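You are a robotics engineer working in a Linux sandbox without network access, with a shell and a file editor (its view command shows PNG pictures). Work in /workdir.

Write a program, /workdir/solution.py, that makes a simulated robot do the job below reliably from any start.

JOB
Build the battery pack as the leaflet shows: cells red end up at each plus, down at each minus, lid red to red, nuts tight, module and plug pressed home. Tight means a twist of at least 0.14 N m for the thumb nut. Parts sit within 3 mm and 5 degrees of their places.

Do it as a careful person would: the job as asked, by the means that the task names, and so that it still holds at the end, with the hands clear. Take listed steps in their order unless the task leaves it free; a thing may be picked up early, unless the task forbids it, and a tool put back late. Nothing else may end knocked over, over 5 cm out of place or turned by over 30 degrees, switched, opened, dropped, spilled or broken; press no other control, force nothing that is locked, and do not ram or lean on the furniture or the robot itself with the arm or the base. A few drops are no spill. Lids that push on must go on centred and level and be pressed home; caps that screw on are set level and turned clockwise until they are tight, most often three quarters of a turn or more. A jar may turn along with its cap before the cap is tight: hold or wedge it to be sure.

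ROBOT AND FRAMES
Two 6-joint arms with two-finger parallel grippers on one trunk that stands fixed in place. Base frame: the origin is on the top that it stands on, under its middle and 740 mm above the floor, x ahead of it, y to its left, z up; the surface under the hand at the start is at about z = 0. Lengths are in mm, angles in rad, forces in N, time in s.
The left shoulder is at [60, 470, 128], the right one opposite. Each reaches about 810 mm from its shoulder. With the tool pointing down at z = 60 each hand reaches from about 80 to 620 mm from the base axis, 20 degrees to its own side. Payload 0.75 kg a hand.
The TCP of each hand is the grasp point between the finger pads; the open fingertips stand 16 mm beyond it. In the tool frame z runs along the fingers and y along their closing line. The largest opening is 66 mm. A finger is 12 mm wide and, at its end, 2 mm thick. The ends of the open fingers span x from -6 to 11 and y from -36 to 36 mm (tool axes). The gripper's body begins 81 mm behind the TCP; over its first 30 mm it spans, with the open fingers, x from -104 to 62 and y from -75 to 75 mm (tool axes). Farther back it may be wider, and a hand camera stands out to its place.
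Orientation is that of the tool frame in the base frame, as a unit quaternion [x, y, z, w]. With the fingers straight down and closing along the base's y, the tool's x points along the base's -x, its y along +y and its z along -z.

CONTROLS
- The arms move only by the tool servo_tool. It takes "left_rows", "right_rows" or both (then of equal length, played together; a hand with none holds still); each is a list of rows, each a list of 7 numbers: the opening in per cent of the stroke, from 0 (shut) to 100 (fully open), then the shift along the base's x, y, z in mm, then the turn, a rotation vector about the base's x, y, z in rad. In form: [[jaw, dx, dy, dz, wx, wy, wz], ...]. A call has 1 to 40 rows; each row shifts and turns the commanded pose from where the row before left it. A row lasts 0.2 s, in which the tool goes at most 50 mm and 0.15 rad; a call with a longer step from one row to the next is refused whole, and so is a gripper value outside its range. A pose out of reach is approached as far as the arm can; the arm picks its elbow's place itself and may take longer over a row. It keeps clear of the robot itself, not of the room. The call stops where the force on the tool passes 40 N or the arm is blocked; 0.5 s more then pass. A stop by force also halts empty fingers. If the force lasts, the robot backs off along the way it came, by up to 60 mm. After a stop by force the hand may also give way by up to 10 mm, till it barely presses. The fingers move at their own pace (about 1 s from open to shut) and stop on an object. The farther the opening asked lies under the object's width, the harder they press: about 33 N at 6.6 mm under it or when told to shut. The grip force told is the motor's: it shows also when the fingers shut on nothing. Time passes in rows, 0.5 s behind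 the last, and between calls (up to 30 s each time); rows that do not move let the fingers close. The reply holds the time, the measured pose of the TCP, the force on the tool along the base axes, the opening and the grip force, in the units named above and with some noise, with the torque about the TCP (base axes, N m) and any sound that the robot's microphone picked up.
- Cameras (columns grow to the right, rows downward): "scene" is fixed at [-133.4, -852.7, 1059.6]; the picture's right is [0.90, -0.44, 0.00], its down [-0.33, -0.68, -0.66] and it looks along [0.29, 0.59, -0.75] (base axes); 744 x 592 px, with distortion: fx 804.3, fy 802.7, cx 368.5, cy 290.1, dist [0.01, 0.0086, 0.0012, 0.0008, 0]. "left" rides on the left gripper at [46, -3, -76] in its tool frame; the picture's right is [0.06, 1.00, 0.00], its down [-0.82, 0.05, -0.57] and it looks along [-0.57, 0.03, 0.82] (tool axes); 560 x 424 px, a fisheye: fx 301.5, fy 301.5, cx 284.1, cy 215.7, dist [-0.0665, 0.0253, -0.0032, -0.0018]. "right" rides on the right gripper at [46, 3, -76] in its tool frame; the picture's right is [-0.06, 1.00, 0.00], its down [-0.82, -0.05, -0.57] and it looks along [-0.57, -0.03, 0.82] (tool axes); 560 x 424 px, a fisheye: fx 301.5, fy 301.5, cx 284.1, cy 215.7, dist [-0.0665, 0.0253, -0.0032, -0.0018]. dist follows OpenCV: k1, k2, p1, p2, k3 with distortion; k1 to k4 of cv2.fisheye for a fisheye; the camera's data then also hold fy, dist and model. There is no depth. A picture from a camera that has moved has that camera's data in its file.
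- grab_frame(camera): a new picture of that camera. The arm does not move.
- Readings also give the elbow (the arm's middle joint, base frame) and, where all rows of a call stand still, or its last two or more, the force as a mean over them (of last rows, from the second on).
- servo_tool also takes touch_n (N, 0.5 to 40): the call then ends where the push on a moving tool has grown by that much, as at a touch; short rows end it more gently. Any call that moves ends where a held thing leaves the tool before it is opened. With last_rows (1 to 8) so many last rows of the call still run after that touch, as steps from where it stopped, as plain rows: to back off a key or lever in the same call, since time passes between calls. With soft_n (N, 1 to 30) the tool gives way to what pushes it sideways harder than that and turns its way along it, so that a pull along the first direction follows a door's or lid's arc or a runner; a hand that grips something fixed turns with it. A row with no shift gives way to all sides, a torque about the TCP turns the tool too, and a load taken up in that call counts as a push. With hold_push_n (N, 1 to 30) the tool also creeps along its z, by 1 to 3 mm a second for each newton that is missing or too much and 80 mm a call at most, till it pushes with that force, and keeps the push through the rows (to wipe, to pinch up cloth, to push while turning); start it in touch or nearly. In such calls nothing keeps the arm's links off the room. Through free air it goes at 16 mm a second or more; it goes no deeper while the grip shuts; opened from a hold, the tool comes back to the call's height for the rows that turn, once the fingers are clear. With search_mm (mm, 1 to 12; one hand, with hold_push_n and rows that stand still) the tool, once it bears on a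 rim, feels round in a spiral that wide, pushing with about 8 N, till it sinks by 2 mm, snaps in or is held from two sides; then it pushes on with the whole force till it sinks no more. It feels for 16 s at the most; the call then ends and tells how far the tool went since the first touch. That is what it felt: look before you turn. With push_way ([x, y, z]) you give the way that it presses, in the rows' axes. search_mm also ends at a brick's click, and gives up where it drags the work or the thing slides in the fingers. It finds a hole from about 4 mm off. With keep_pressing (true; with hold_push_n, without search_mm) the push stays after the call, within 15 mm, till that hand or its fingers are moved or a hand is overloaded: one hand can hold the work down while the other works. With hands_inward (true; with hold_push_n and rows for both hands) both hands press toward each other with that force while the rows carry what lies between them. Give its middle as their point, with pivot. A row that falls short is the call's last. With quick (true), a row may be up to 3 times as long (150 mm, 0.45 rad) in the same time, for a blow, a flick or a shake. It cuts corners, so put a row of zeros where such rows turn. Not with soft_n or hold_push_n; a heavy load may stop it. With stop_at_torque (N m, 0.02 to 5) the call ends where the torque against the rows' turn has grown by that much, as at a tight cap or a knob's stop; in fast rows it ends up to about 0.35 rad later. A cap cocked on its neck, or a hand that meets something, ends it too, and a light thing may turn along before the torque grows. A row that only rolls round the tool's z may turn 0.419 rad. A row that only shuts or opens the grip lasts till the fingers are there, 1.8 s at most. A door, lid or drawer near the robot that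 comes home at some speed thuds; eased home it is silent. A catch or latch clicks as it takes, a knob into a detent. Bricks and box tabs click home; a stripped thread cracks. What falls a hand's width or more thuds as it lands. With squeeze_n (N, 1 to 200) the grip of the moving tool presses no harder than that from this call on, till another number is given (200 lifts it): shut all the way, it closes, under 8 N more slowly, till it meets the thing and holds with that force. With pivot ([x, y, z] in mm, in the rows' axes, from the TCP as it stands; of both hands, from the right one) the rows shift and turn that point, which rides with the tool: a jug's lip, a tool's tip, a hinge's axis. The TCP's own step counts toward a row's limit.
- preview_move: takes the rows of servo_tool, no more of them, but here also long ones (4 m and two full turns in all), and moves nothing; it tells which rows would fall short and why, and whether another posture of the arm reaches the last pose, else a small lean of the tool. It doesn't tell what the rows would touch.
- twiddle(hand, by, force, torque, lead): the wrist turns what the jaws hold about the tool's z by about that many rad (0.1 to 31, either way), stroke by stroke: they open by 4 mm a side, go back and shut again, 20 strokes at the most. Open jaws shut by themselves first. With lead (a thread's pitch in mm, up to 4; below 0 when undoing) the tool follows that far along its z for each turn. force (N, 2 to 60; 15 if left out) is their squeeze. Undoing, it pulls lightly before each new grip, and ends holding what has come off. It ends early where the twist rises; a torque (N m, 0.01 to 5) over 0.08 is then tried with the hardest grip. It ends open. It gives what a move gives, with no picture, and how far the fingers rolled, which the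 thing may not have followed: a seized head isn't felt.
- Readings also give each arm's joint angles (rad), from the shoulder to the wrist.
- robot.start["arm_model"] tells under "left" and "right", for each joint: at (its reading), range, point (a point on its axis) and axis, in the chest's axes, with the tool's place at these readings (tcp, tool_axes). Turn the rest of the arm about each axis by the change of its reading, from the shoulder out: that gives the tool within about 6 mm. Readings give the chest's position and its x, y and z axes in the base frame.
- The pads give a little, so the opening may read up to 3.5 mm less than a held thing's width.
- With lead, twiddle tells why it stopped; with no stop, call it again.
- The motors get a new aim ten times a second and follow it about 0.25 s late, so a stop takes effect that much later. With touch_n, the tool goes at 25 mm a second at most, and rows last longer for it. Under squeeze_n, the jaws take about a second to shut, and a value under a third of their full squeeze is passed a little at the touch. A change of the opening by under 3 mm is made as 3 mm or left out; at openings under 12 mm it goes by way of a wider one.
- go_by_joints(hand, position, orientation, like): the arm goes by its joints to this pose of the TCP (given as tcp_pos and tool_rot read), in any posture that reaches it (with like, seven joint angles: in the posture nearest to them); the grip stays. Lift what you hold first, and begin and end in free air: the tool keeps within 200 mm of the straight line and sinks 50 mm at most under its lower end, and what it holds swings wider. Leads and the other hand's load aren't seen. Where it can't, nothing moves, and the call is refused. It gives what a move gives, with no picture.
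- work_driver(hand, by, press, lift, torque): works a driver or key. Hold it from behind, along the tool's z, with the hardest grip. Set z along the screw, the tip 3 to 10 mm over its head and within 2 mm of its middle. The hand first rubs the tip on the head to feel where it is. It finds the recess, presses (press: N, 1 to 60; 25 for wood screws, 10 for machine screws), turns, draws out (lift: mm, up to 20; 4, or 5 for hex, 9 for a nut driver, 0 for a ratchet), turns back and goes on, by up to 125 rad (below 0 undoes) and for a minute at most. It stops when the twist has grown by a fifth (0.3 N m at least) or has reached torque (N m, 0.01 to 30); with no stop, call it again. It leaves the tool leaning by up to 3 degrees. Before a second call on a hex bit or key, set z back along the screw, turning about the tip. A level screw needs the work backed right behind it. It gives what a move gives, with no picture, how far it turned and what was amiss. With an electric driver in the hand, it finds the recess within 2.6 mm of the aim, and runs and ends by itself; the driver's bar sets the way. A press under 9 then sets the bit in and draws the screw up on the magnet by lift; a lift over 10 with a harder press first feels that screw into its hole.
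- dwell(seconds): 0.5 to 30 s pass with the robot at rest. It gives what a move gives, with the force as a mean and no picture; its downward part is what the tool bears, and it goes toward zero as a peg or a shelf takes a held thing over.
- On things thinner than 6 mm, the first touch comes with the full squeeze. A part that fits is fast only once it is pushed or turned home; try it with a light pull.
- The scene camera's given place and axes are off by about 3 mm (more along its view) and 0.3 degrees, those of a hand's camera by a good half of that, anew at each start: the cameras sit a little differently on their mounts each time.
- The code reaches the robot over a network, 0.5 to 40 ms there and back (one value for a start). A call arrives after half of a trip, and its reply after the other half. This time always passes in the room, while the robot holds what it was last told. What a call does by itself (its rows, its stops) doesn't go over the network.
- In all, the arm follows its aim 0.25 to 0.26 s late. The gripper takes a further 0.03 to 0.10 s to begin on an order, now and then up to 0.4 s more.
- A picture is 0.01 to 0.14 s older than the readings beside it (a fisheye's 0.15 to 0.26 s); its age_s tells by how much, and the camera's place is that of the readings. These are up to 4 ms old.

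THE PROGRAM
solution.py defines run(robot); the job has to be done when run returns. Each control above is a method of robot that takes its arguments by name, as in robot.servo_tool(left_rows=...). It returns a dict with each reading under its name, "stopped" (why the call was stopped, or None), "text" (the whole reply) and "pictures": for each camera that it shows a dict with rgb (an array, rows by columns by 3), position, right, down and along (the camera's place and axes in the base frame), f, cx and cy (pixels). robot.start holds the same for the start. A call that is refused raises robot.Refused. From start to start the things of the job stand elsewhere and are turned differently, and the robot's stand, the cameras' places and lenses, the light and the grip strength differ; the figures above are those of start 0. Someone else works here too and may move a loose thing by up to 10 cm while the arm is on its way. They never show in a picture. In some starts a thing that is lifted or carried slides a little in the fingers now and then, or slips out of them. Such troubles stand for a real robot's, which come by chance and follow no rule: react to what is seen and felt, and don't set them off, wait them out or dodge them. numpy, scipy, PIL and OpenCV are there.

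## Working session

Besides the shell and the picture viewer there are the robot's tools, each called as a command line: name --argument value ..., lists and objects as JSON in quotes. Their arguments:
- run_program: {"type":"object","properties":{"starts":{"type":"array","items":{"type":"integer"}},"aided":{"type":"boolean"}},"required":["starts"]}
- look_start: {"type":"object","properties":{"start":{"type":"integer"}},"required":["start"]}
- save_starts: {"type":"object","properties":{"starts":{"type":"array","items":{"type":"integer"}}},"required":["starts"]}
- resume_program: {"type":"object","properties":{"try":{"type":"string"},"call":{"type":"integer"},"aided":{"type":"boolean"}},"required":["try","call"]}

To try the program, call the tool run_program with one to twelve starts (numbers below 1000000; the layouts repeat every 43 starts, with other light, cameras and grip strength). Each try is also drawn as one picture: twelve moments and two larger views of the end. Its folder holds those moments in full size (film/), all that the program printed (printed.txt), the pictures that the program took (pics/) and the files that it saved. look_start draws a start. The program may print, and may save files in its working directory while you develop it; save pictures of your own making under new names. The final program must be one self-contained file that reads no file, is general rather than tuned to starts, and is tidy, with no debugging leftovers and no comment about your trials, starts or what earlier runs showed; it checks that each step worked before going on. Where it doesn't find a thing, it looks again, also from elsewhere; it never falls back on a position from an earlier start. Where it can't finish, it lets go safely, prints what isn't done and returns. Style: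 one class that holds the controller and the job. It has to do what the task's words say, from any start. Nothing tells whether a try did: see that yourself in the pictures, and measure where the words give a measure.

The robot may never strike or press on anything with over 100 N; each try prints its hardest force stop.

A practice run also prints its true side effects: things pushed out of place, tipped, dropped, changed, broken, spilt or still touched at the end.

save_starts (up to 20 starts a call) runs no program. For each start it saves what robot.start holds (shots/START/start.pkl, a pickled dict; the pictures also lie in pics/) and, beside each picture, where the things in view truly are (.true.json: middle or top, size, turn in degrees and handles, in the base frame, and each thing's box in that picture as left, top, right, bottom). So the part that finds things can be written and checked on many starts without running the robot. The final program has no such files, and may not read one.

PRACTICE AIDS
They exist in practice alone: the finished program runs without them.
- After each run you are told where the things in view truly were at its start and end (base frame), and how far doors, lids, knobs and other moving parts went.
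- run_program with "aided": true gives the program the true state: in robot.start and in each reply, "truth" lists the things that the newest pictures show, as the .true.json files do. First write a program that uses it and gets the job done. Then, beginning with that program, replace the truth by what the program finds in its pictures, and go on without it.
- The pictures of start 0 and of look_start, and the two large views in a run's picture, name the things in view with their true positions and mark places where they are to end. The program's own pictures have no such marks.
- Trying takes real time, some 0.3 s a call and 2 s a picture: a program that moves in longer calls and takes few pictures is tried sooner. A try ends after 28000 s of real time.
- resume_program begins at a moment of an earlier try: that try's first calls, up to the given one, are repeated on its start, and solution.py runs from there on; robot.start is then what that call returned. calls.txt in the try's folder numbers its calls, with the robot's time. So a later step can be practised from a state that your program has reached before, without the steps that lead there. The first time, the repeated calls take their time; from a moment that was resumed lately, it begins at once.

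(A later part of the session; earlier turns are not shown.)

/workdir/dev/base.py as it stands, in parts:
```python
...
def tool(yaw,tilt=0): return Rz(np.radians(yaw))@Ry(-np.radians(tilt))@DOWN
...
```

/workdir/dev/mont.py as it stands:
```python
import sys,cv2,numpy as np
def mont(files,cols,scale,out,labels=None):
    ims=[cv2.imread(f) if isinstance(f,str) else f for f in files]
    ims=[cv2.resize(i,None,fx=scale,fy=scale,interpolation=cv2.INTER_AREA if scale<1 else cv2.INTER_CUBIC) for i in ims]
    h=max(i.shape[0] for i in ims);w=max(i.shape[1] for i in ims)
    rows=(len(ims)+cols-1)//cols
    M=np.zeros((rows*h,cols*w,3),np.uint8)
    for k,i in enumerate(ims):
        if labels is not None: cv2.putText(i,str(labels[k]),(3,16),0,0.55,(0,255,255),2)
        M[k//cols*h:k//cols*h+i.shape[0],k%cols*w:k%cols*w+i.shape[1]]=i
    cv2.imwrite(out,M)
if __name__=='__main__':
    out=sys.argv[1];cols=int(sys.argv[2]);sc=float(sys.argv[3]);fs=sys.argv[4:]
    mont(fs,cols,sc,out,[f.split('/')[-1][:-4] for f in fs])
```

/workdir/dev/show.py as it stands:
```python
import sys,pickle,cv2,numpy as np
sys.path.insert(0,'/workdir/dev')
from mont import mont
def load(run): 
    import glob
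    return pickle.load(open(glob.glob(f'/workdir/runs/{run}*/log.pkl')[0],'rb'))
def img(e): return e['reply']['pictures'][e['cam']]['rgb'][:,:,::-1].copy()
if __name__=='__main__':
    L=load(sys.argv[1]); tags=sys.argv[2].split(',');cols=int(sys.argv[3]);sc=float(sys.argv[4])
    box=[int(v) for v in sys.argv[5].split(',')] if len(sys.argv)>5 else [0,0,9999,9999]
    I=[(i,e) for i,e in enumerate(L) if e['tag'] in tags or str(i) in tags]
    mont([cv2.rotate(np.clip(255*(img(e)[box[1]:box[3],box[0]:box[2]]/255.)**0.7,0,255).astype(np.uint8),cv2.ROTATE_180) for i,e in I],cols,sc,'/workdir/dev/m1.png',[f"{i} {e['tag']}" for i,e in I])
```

```bash
cd /workdir; python3 -c "import matplotlib" ; cat > dev/plot.py <<'E'
import cv2,numpy as np
def plot(panels,out='/workdir/dev/m1.png',W=620,H=260,cols=3):
    rows=(len(panels)+cols-1)//cols
    M=np.full((rows*H,cols*W,3),255,np.uint8)
    C=[(200,0,0),(0,0,220),(0,150,0),(0,0,0),(200,0,200),(0,160,200),(120,120,120)]
    for k,(title,series) in enumerate(panels):
        ox,oy=k%cols*W,k//cols*H
        xs=np.concatenate([np.ravel(s[0]) for s in series]);ys=np.concatenate([np.ravel(s[1]) for s in series])
        x0,x1,y0,y1=xs.min(),xs.max()+1e-9,ys.min(),ys.max()+1e-9
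        f=lambda x,y:np.c_[ox+55+(np.array(x)-x0)/(x1-x0)*(W-65),oy+H-20-(np.array(y)-y0)/(y1-y0)*(H-40)].astype(np.int32)
        for v in np.linspace(y0,y1,5):
            p=f([x0,x1],[v,v]);cv2.line(M,tuple(p[0]),tuple(p[1]),(220,220,220));cv2.putText(M,'%.3g'%v,(ox+2,p[0][1]+4),0,.4,(0,0,0))
        for v in np.linspace(x0,x1,5):
            p=f([v,v],[y0,y1]);cv2.line(M,tuple(p[0]),tuple(p[1]),(220,220,220));cv2.putText(M,'%.3g'%v,(p[0][0]-15,oy+H-5),0,.4,(0,0,0))
        for i,s in enumerate(series):
            p=f(s[0],s[1])
            if len(s)>2:
                for q in p: cv2.circle(M,tuple(q),2,C[i%7],-1)
            else: cv2.polylines(M,[p],False,C[i%7],1,cv2.LINE_AA)
        cv2.putText(M,title,(ox+60,oy+14),0,.5,(0,0,0))
    cv2.imwrite(out,M)
E
cat > dev/kin.py <<'E'
import numpy as np
from scipy.spatial.transform import Rotation as Rot
def rv(v): return Rot.from_rotvec(v).as_matrix()
SG={'left':np.array([-1,1,1,-1,1,-1.]),'right':np.ones(6)}
def q6(h,j): return np.array(j)[[0,1,3,4,5,6]]*SG[h]
def fk(h,q,full=False):
    p=np.array([60,470. if h=='left' else -470.,128.1]);R=np.eye(3);P=[];A=[]
    for a,qi,d in zip((2,1,1,2,1,2),q,([0,0,0],[59.55,0,300],[0,0,200],[0,0,100],[0,0,104.7],[0,0,95])):
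        P.append(p);A.append(R[:,a]);R=R@rv(np.eye(3)[a]*qi);p=p+R@d
    if full:
        P=np.array(P);A=np.array(A)
        return p,R,np.r_[np.cross(A,p-P).T,A.T]
    return p,R
def ik(h,p,R,q):
    q=q.copy()
    for i in range(30):
        p1,R1,J=fk(h,q,True);e=np.r_[p-p1,Rot.from_matrix(R@R1.T).as_rotvec()]
        q+=np.linalg.solve(J,e)
    return q
E
python3 - <<'E'
import sys;sys.path.insert(0,'dev')
from plot import *;from kin import *;import pickle
from base import tool
np.set_printoptions(precision=2,suppress=True,linewidth=150)
T,_=pickle.load(open('runs/007_start0/steps.pkl','rb'))
p=np.array([250,-200,200.]);R=tool(55,0)
Q=[];QC=[];PC=[];PM=[];F=[]
for d,pos,rot,j,f,t,c in T:
    p=p+d[:3];R=rv(d[3:])@R
    Rm=Rot.from_quat(rot).as_matrix()
    q=q6('right',j);qc=ik('right',p,R,q);Q.append(ik('right',np.array(pos),Rm,q)*0+q);QC.append(qc);PC.append(p);PM.append(pos);F.append(fk('right',q,True)[2].T@np.r_[np.array(f)/1000,t])
print(fk('right',q)[0],pos)
Q=np.array(Q);QC=np.array(QC);PC=np.array(PC);PM=np.array(PM);F=np.array(F);n=np.arange(len(Q))
plot([(f'q{j+1} mrad',[(n,(QC[:,j]-QC[0,j])*1e3),(n,(Q[:,j]-QC[0,j])*1e3)]) for j in range(6)]+[('xyz'[j],[(n,PC[:,j]),(n,PM[:,j])]) for j in range(3)]+[(f'tau{j+1} vs err',[((Q[:,j]-QC[:,j])*1e3,F[:,j],'.')]) for j in range(6)])
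E
python3 dev/show.py 007 f 4 0.85; mv dev/m1.png dev/m2.png
```

```text
[ 249.76 -200.66  200.84] [249.4, -200.3, 200.4]Traceback (most recent call last):
  File "<string>", line 1, in <module>
    import matplotlib
ModuleNotFoundError: No module named 'matplotlib'
```

```bash
cd /workdir; cat > dev/a3.py <<'E'
import sys;sys.path.insert(0,'dev')
from plot import *;from kin import *;import pickle
from base import tool
np.set_printoptions(precision=2,suppress=True,linewidth=150)
T,_=pickle.load(open('runs/007_start0/steps.pkl','rb'))
p=np.array([250,-200,200.]);R=tool(55,0)
Q=[];QC=[];PC=[];PM=[];F=[]
for d,pos,rot,j,f,t,c in T:
    p=p+d[:3];R=rv(d[3:])@R
    Rm=Rot.from_quat(rot).as_matrix()
    q=q6('right',j);qc=ik('right',p,R,q);Q.append(q);QC.append(qc);PC.append(p);PM.append(pos);F.append(fk('right',q,True)[2].T@np.r_[np.array(f)/1000,t])
Q=np.array(Q);QC=np.array(QC);PC=np.array(PC);PM=np.array(PM);F=np.array(F);n=np.arange(len(Q))
plot([(f'q{j+1} mrad',[(n,(QC[:,j]-QC[0,j])*1e3),(n,(Q[:,j]-QC[0,j])*1e3)]) for j in range(6)]+[('xyz'[j],[(n,PC[:,j]),(n,PM[:,j])]) for j in range(3)]+[(f'tau{j+1} vs err',[((Q[:,j]-QC[:,j])*1e3,F[:,j],'.')]) for j in range(6)])
E
python3 dev/a3.py
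```

```text
(no output)
```

View /workdir/dev/m1.png

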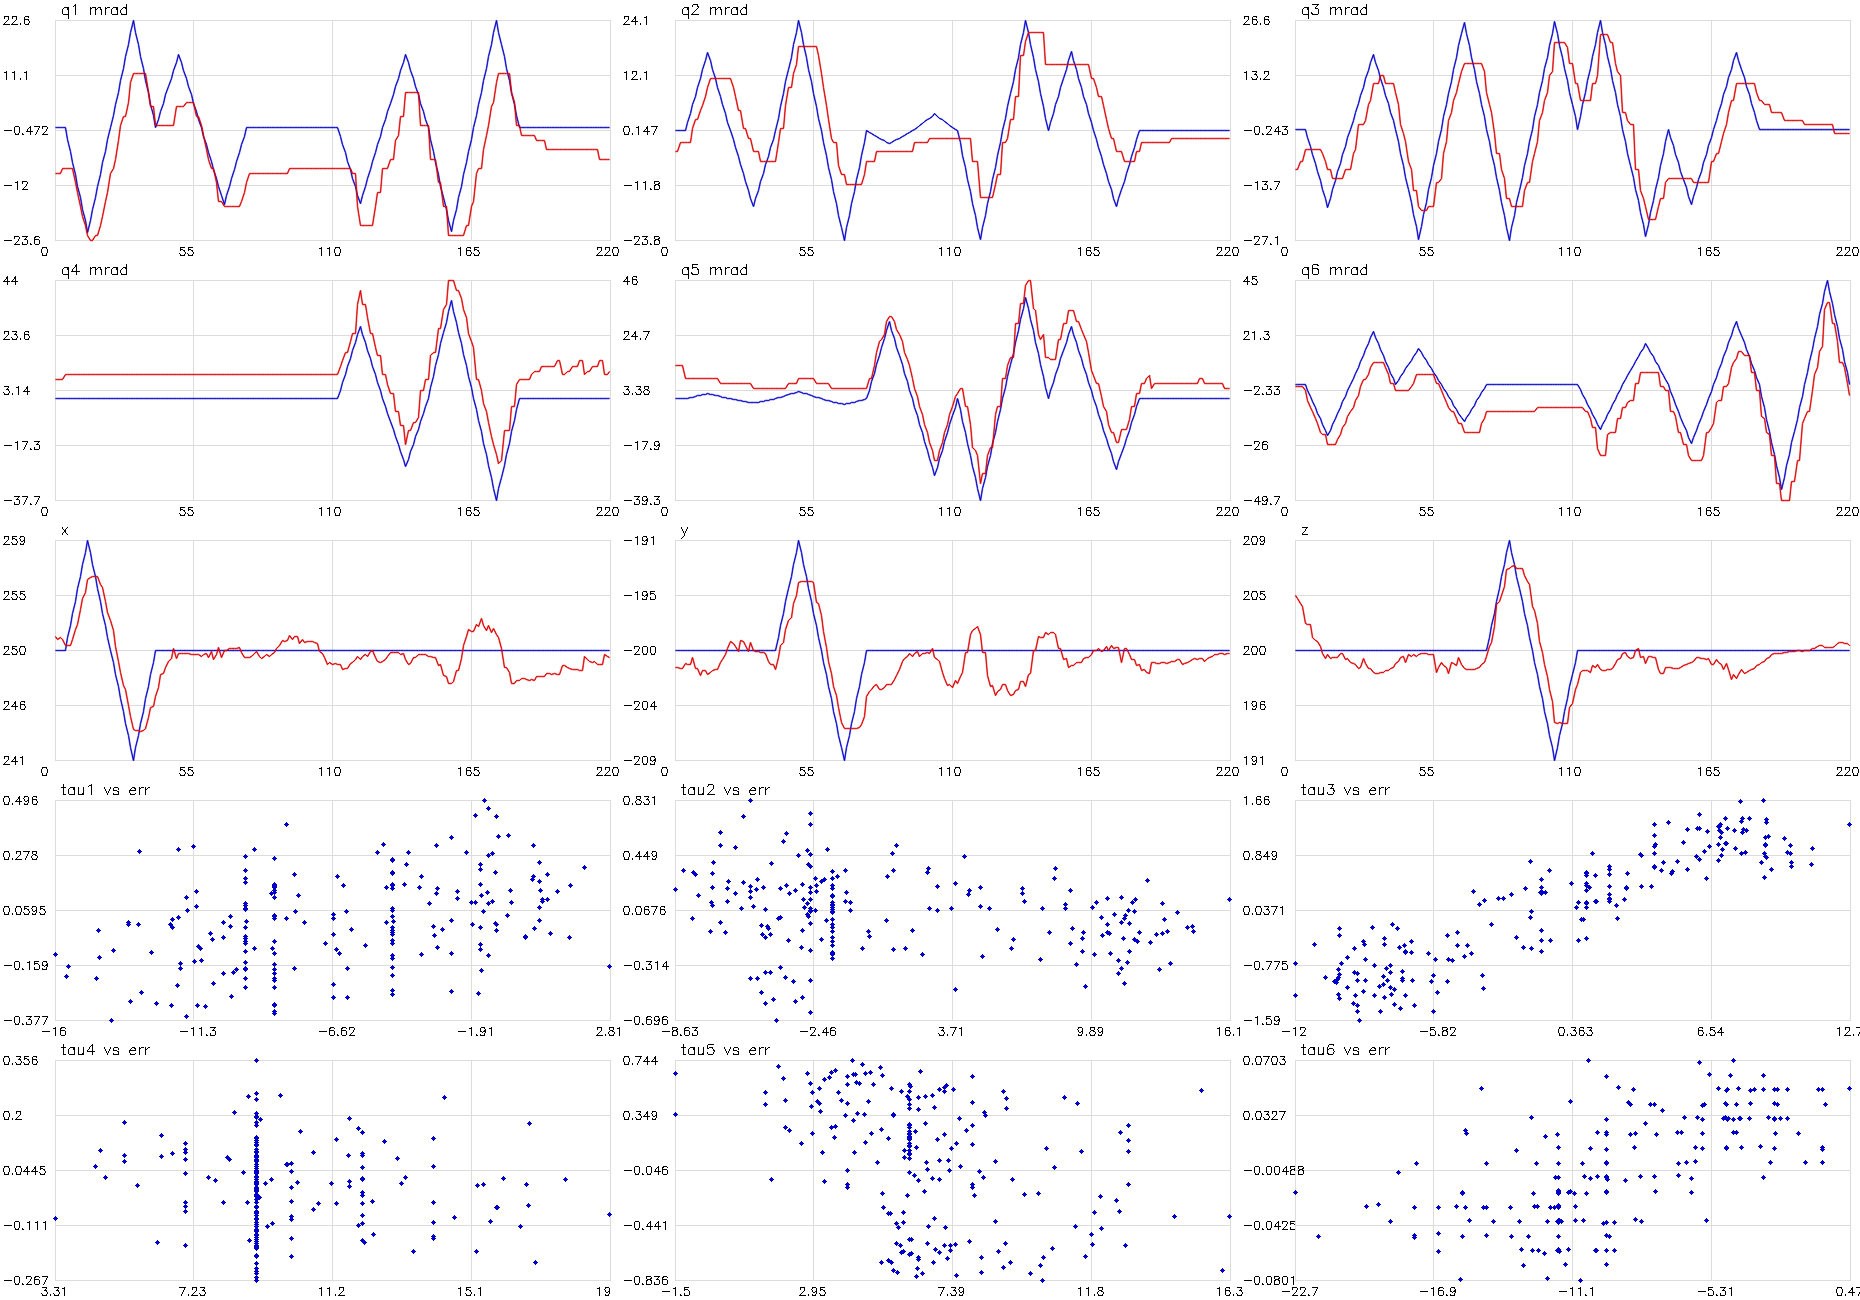

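View /workdir/dev/m2.png

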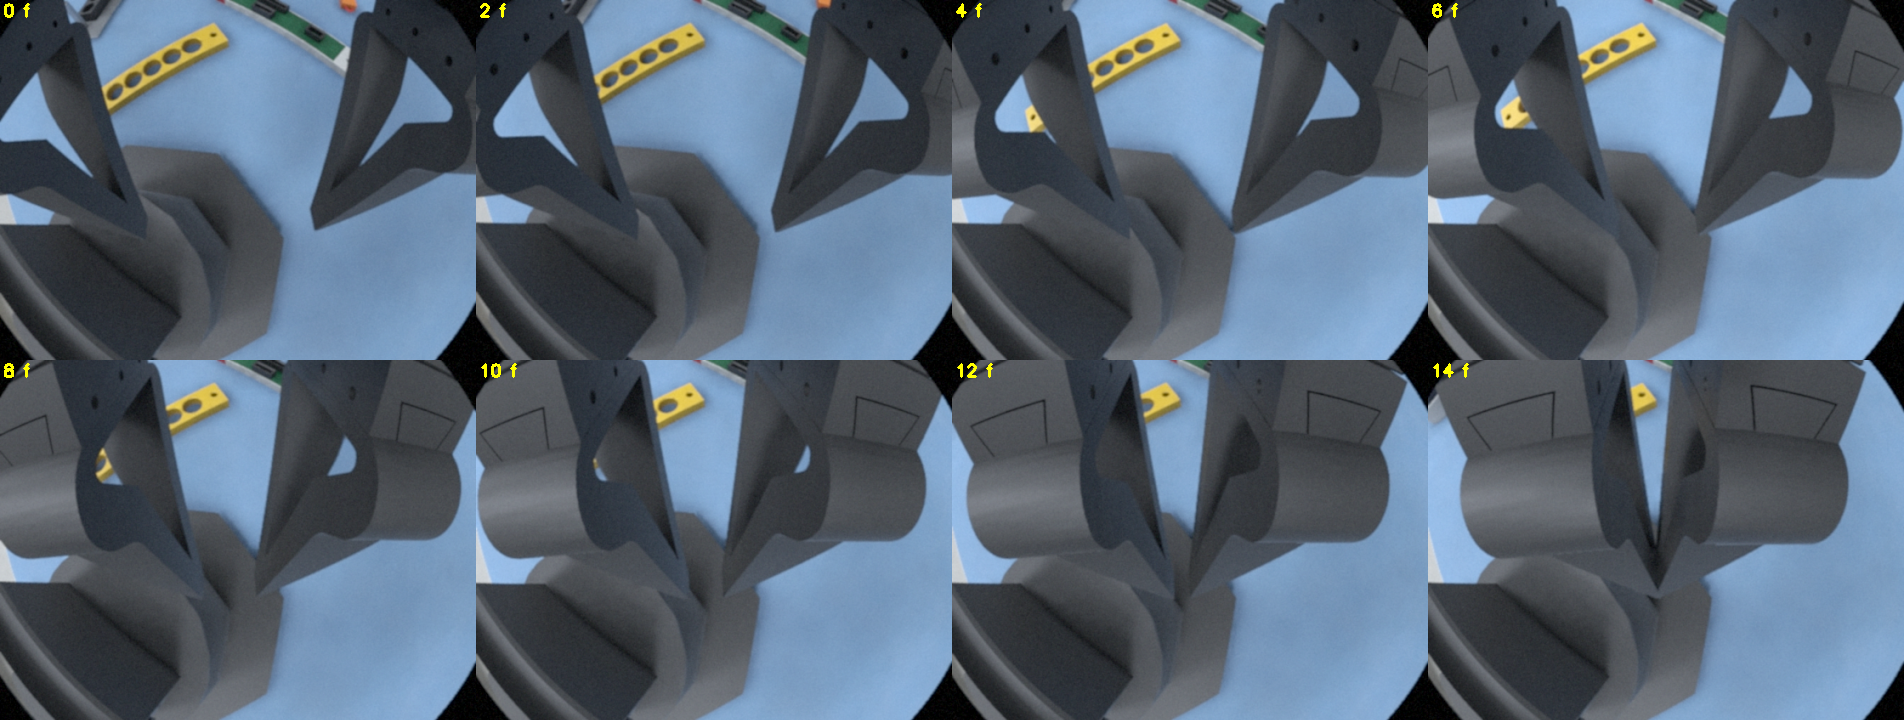

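```bash
cd /workdir; python3 - <<'E'
import sys;sys.path.insert(0,'dev')
from show import *
L=load('007')
ims=[]
for i in (1,5,9,15):
    im=img(L[i]);im=np.clip(255*(im/255.)**0.55,0,255).astype(np.uint8)
    im=cv2.resize(im,None,fx=1.7,fy=1.7,interpolation=cv2.INTER_CUBIC)
    for x in range(0,560,50): cv2.putText(im,str(x),(int((x+.5)*1.7),12),0,.4,(0,0,255));cv2.line(im,(int((x+.5)*1.7),0),(int((x+.5)*1.7),8),(0,0,255))
    for y in range(0,424,50): cv2.putText(im,str(y),(8,int((y+.5)*1.7)),0,.4,(0,0,255));cv2.line(im,(0,int((y+.5)*1.7)),(8,int((y+.5)*1.7)),(0,0,255))
    ims.append(im)
mont(ims,2,1,'dev/m1.png')
T,_=pickle.load(open('runs/007_start0/steps.pkl','rb'))
for t in T[:24]: print(t[6],t[1],t[3])
E
```

```text
5.9 [251.1, -201.4, 204.5] [0.948, -0.096, 0.0, 1.761, 0.007, 1.475, -0.003]
7.4 [250.9, -201.4, 204.2] [0.948, -0.096, 0.0, 1.761, 0.007, 1.475, -0.003]
8.9 [251.0, -201.5, 203.8] [0.948, -0.094, 0.0, 1.763, 0.007, 1.475, -0.003]
10.5 [250.9, -201.5, 203.6] [0.949, -0.094, 0.0, 1.763, 0.007, 1.475, -0.003]
21.8 [250.4, -201.1, 202.2] [0.949, -0.094, 0.0, 1.766, 0.009, 1.47, -0.005]
22.5 [250.4, -201.2, 202.1] [0.949, -0.094, 0.0, 1.766, 0.009, 1.47, -0.009]
23.3 [250.4, -201.2, 202.1] [0.949, -0.094, 0.0, 1.766, 0.009, 1.47, -0.012]
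24.0 [250.9, -200.6, 201.0] [0.949, -0.091, 0.0, 1.766, 0.009, 1.47, -0.014]
24.8 [251.7, -201.5, 200.8] [0.946, -0.089, 0.0, 1.766, 0.009, 1.47, -0.017]
25.5 [252.1, -201.5, 200.7] [0.944, -0.089, 0.0, 1.766, 0.009, 1.47, -0.019]
26.2 [253.3, -202.1, 200.3] [0.941, -0.087, 0.0, 1.766, 0.009, 1.47, -0.023]
27.0 [254.2, -201.7, 199.7] [0.939, -0.086, 0.0, 1.765, 0.009, 1.47, -0.024]
27.7 [254.7, -201.7, 199.3] [0.937, -0.084, 0.0, 1.763, 0.009, 1.47, -0.024]
28.5 [255.8, -202.0, 199.6] [0.935, -0.082, 0.0, 1.761, 0.009, 1.47, -0.028]
29.2 [255.9, -201.8, 199.3] [0.934, -0.08, 0.0, 1.761, 0.009, 1.47, -0.028]
30.0 [256.0, -201.7, 199.4] [0.934, -0.08, 0.0, 1.759, 0.009, 1.47, -0.028]
30.7 [256.0, -201.6, 199.4] [0.935, -0.08, 0.0, 1.759, 0.009, 1.47, -0.028]
31.5 [256.0, -201.6, 199.4] [0.935, -0.08, 0.0, 1.759, 0.009, 1.47, -0.026]
32.2 [255.4, -201.0, 199.7] [0.937, -0.08, 0.0, 1.759, 0.009, 1.468, -0.024]
33.0 [255.1, -200.8, 199.7] [0.939, -0.08, 0.0, 1.759, 0.009, 1.468, -0.021]
33.7 [254.0, -200.4, 199.2] [0.942, -0.08, 0.0, 1.761, 0.009, 1.468, -0.019]
34.5 [253.1, -199.9, 199.3] [0.944, -0.08, 0.0, 1.761, 0.009, 1.468, -0.016]
35.2 [252.4, -199.3, 199.0] [0.948, -0.08, 0.0, 1.761, 0.009, 1.468, -0.014]
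36.0 [251.6, -199.5, 198.9] [0.949, -0.082, 0.0, 1.765, 0.009, 1.468, -0.012]
```

View /workdir/dev/m1.png

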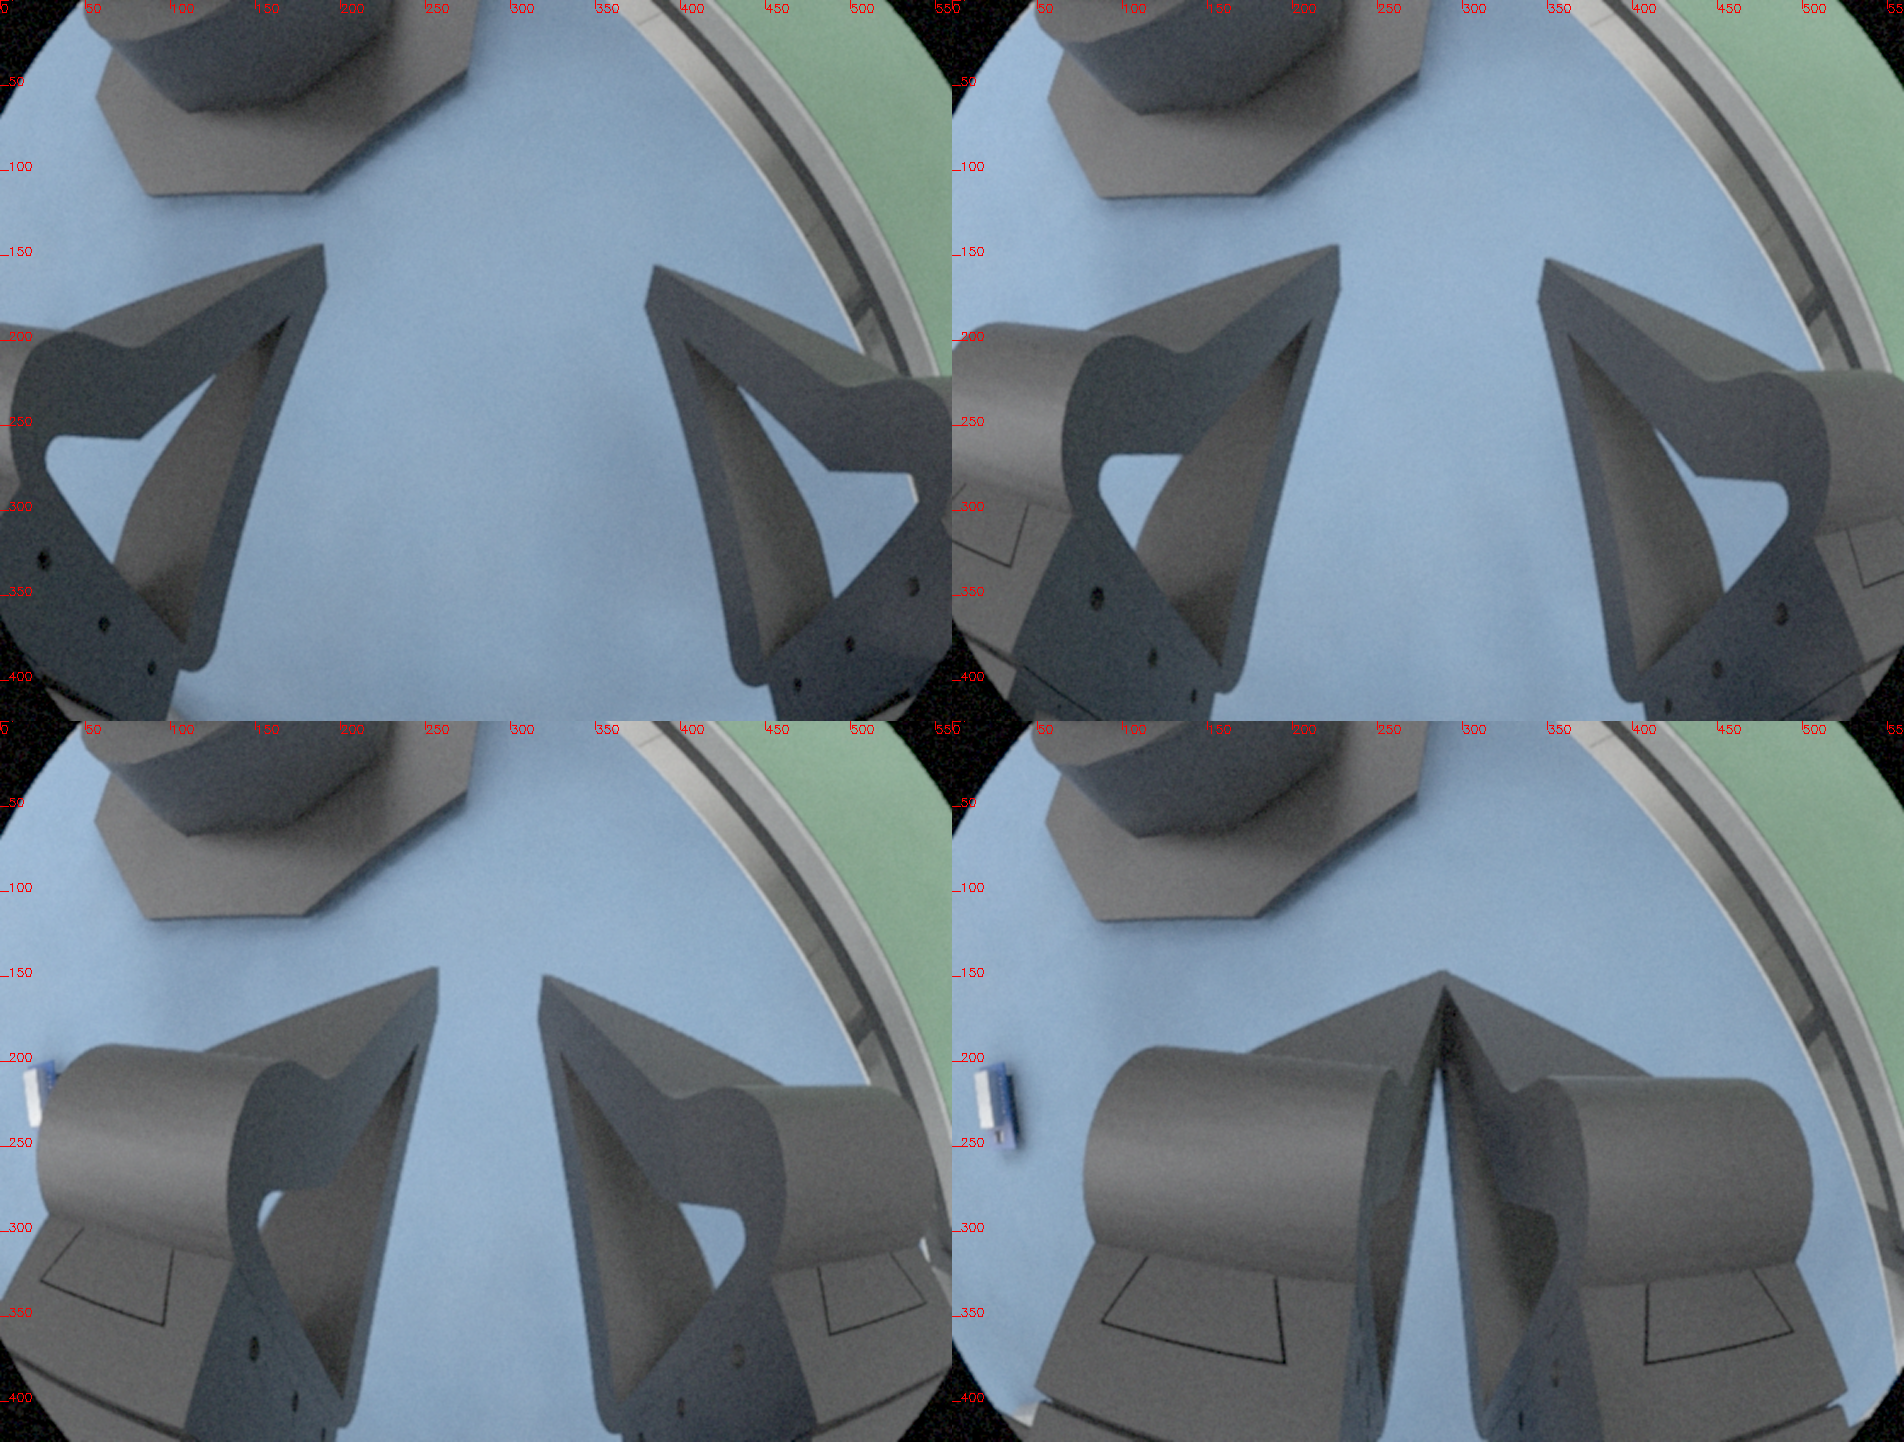

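```bash
cd /workdir; cat > dev/v0.py <<'E'
import cv2
import numpy as np
from types import SimpleNamespace as Record
from scipy.spatial.transform import Rotation


def turn(vector):
    return cv2.Rodrigues(np.asarray(vector, float))[0]


def turn_vector(matrix):
    return Rotation.from_matrix(matrix).as_rotvec()


def pose(position=(0, 0, 0), axes=None):
    result = np.eye(4)
    result[:3, 3] = position
    if axes is not None:
        result[:3, :3] = axes
    return result


def inverse(t):
    return pose(-t[:3, :3].T @ t[:3, 3], t[:3, :3].T)


def apply(t, points):
    return np.asarray(points, float) @ t[:3, :3].T + t[:3, 3]


def unit(v):
    v = np.asarray(v, float)
    return v / np.maximum(np.linalg.norm(v, axis=-1, keepdims=True), 1e-12)


def lens_of(picture):
    return Record(f=np.array([picture["f"], picture.get("fy", picture["f"])]), c=np.array([picture["cx"], picture["cy"]]),
                  k=np.asarray(picture.get("dist", np.zeros(5)), float), fisheye=picture.get("model") == "fisheye")


def camera_pose(picture):
    axes = Rotation.from_matrix(np.column_stack([picture[k] for k in ("right", "down", "along")])).as_matrix()
    return pose(picture["position"], axes)


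def project(lens, points):
    """Pixels of points given in the camera's frame."""
    k = lens.k
    if lens.fisheye:
        r = np.maximum(np.hypot(points[..., 0], points[..., 1]), 1e-9)
        a = np.minimum(np.arctan2(r, points[..., 2]), 1.4)
        s = a * a
        flat = points[..., :2] * (a * (1 + s * (k[0] + s * (k[1] + s * (k[2] + s * k[3])))) / r)[..., None]
    else:
        x, y = (points[..., i] / np.maximum(points[..., 2], 1e-3) for i in (0, 1))
        s = np.minimum(x * x + y * y, 4)
        g = 1 + s * (k[0] + s * (k[1] + s * k[4]))
        flat = np.stack([x * g + 2 * k[2] * x * y + k[3] * (s + 2 * x * x),
                         y * g + k[2] * (s + 2 * y * y) + 2 * k[3] * x * y], -1)
    return flat * lens.f + lens.c


def rays(lens, pixels):
    """Unit rays through pixels, in the camera's frame."""
    flat = (np.asarray(pixels, float) - lens.c) / lens.f
    k = lens.k
    if lens.fisheye:
        r = np.maximum(np.linalg.norm(flat, axis=-1), 1e-9)
        a = r
        for _ in range(6):
            s = np.minimum(a * a, 1.9)
            a = r / (1 + s * (k[0] + s * (k[1] + s * (k[2] + s * k[3]))))
        return np.concatenate([flat * (np.sin(a) / r)[..., None], np.cos(a)[..., None]], -1)
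    ray = np.concatenate([flat, np.ones_like(flat[..., :1])], -1)
    for _ in range(6):
        ray[..., :2] -= (project(lens, ray) - pixels) / lens.f
    return unit(ray)
E
python3 - <<'E'
import sys;sys.path.insert(0,'dev')
from v0 import *;from show import *
np.set_printoptions(precision=2,suppress=True,linewidth=150)
L=load('007')
for h,i in (('right',0),('left',1)):
  for k in (0,4,8):
    e=L[i+k];p=e['reply']['pictures'][h];T=pose(e['last'][h+'_tcp_pos'],Rotation.from_quat(e['last'][h+'_tool_rot']).as_matrix())
    M=inverse(T)@camera_pose(p);print(h,M[:3,3],turn_vector(M[:3,:3])*1000)
lens=lens_of(p)
def tri(name,obs):
    A=np.zeros((3,3));b=np.zeros(3)
    R=[]
    for w,side,(u,v) in obs:
        d=M[:3,:3]@rays(lens,np.array([(u%952+.5)/1.7-.5,(v%721+.5)/1.7-.5]));o=M[:3,3].copy()
        o[1]*=side;d[1]*=side;o[1]-=w/2
        P=np.eye(3)-np.outer(d,d);A+=P;b+=P@o;R.append((P,o))
    x=np.linalg.solve(A,b);print(name,x,[round(np.linalg.norm(P@(x-o)),2) for P,o in R])
for s,o in ((-1,dict(A=[(323,243),(1338,243),(437,967),(1443,970)],B=[(327,288),(1340,290),(439,1013)],C=[(214,652),(1243,672),(356,1128)],notch=[(130,348),(1185,352),(330,1079)],cyltop=[(72,333),(1123,336),(290,1063),(1393,1069)],cylout=[None,(995,323),(108,1044),(1152,1046)],cylside=[None,None,(38,1160),(1085,1175)],cyllow=[None,None,(50,1212),(1095,1241)],low=[None,None,None,(1036,1390)],win=[(140,438),(1182,455)],inner=[(289,316),(1310,320),(418,1046)])),
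  (1,dict(A=[(654,264),(1546,258),(543,975),(1445,970)],B=[(644,305),(1537,301),(537,1019)],C=[(733,665),(1612,683),(597,1410)],notch=[(848,386),(1715,381),(692,1098)],cylout=[None,None,(870,1087),(1748,1080)],cylside=[None,None,None,(1812,1185)],cyllow=[None,None,(922,1238),(1795,1260)],inner=[(683,338),(1568,334),(560,1050)]))):
    for k,v in o.items():
        ob=[(w,s,p) for w,p in zip((66.1,40,20,0),v) if p]
        if len(ob)>1: tri(k,ob)
E
```

```text
right [ 46.58   3.54 -76.41] [-468.42 -498.92 1574.83]
right [ 46.59   3.45 -76.19] [-470.11 -497.92 1575.24]
right [ 46.61   3.33 -76.3 ] [-469.31 -497.04 1574.52]
left [ 46.36  -3.37 -75.91] [-490.16 -460.34 1460.02]
left [ 46.5   -3.36 -75.92] [-489.52 -461.13 1459.41]
left [ 46.36  -3.14 -75.78] [-491.   -460.34 1461.  ]
A [10.13 -0.48 15.55] [np.float64(0.17), np.float64(0.22), np.float64(0.21), np.float64(0.26)]
B [ 0.58 -0.86 14.7 ] [np.float64(0.11), np.float64(0.16), np.float64(0.11)]
C [ 35.35 -13.3  -70.48] [np.float64(9.76), np.float64(1.69), np.float64(9.96)]
notch [ 21.44   5.   -39.84] [np.float64(0.05), np.float64(0.13), np.float64(0.09)]
cyltop [ 28.13   5.04 -47.74] [np.float64(0.41), np.float64(0.42), np.float64(0.21), np.float64(0.26)]
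cylout [ 28.38  23.45 -46.35] [np.float64(0.06), np.float64(0.1), np.float64(0.05)]
cylside [ 26.74  23.01 -58.84] [np.float64(0.14), np.float64(0.14)]
cyllow [ 22.53  23.45 -60.36] [np.float64(0.12), np.float64(0.12)]
win [  9.47   7.9  -41.25] [np.float64(0.25), np.float64(0.25)]
inner [ 3.28  1.45 -2.32] [np.float64(0.4), np.float64(0.22), np.float64(0.43)]
A [ 9.36  0.99 16.41] [np.float64(0.04), np.float64(0.14), np.float64(0.2), np.float64(0.23)]
B [-0.23  0.63 15.99] [np.float64(0.13), np.float64(0.03), np.float64(0.09)]
C [-25.09   7.47 -52.99] [np.float64(0.47), np.float64(0.35), np.float64(0.13)]
notch [ 19.17   9.2  -37.17] [np.float64(0.25), np.float64(0.5), np.float64(0.29)]
cylout [ 27.79  23.89 -46.09] [np.float64(0.05), np.float64(0.05)]
cyllow [ 24.11  21.91 -61.54] [np.float64(0.16), np.float64(0.16)]
inner [ 3.09  2.53 -2.01] [np.float64(0.01), np.float64(0.13), np.float64(0.12)]
```

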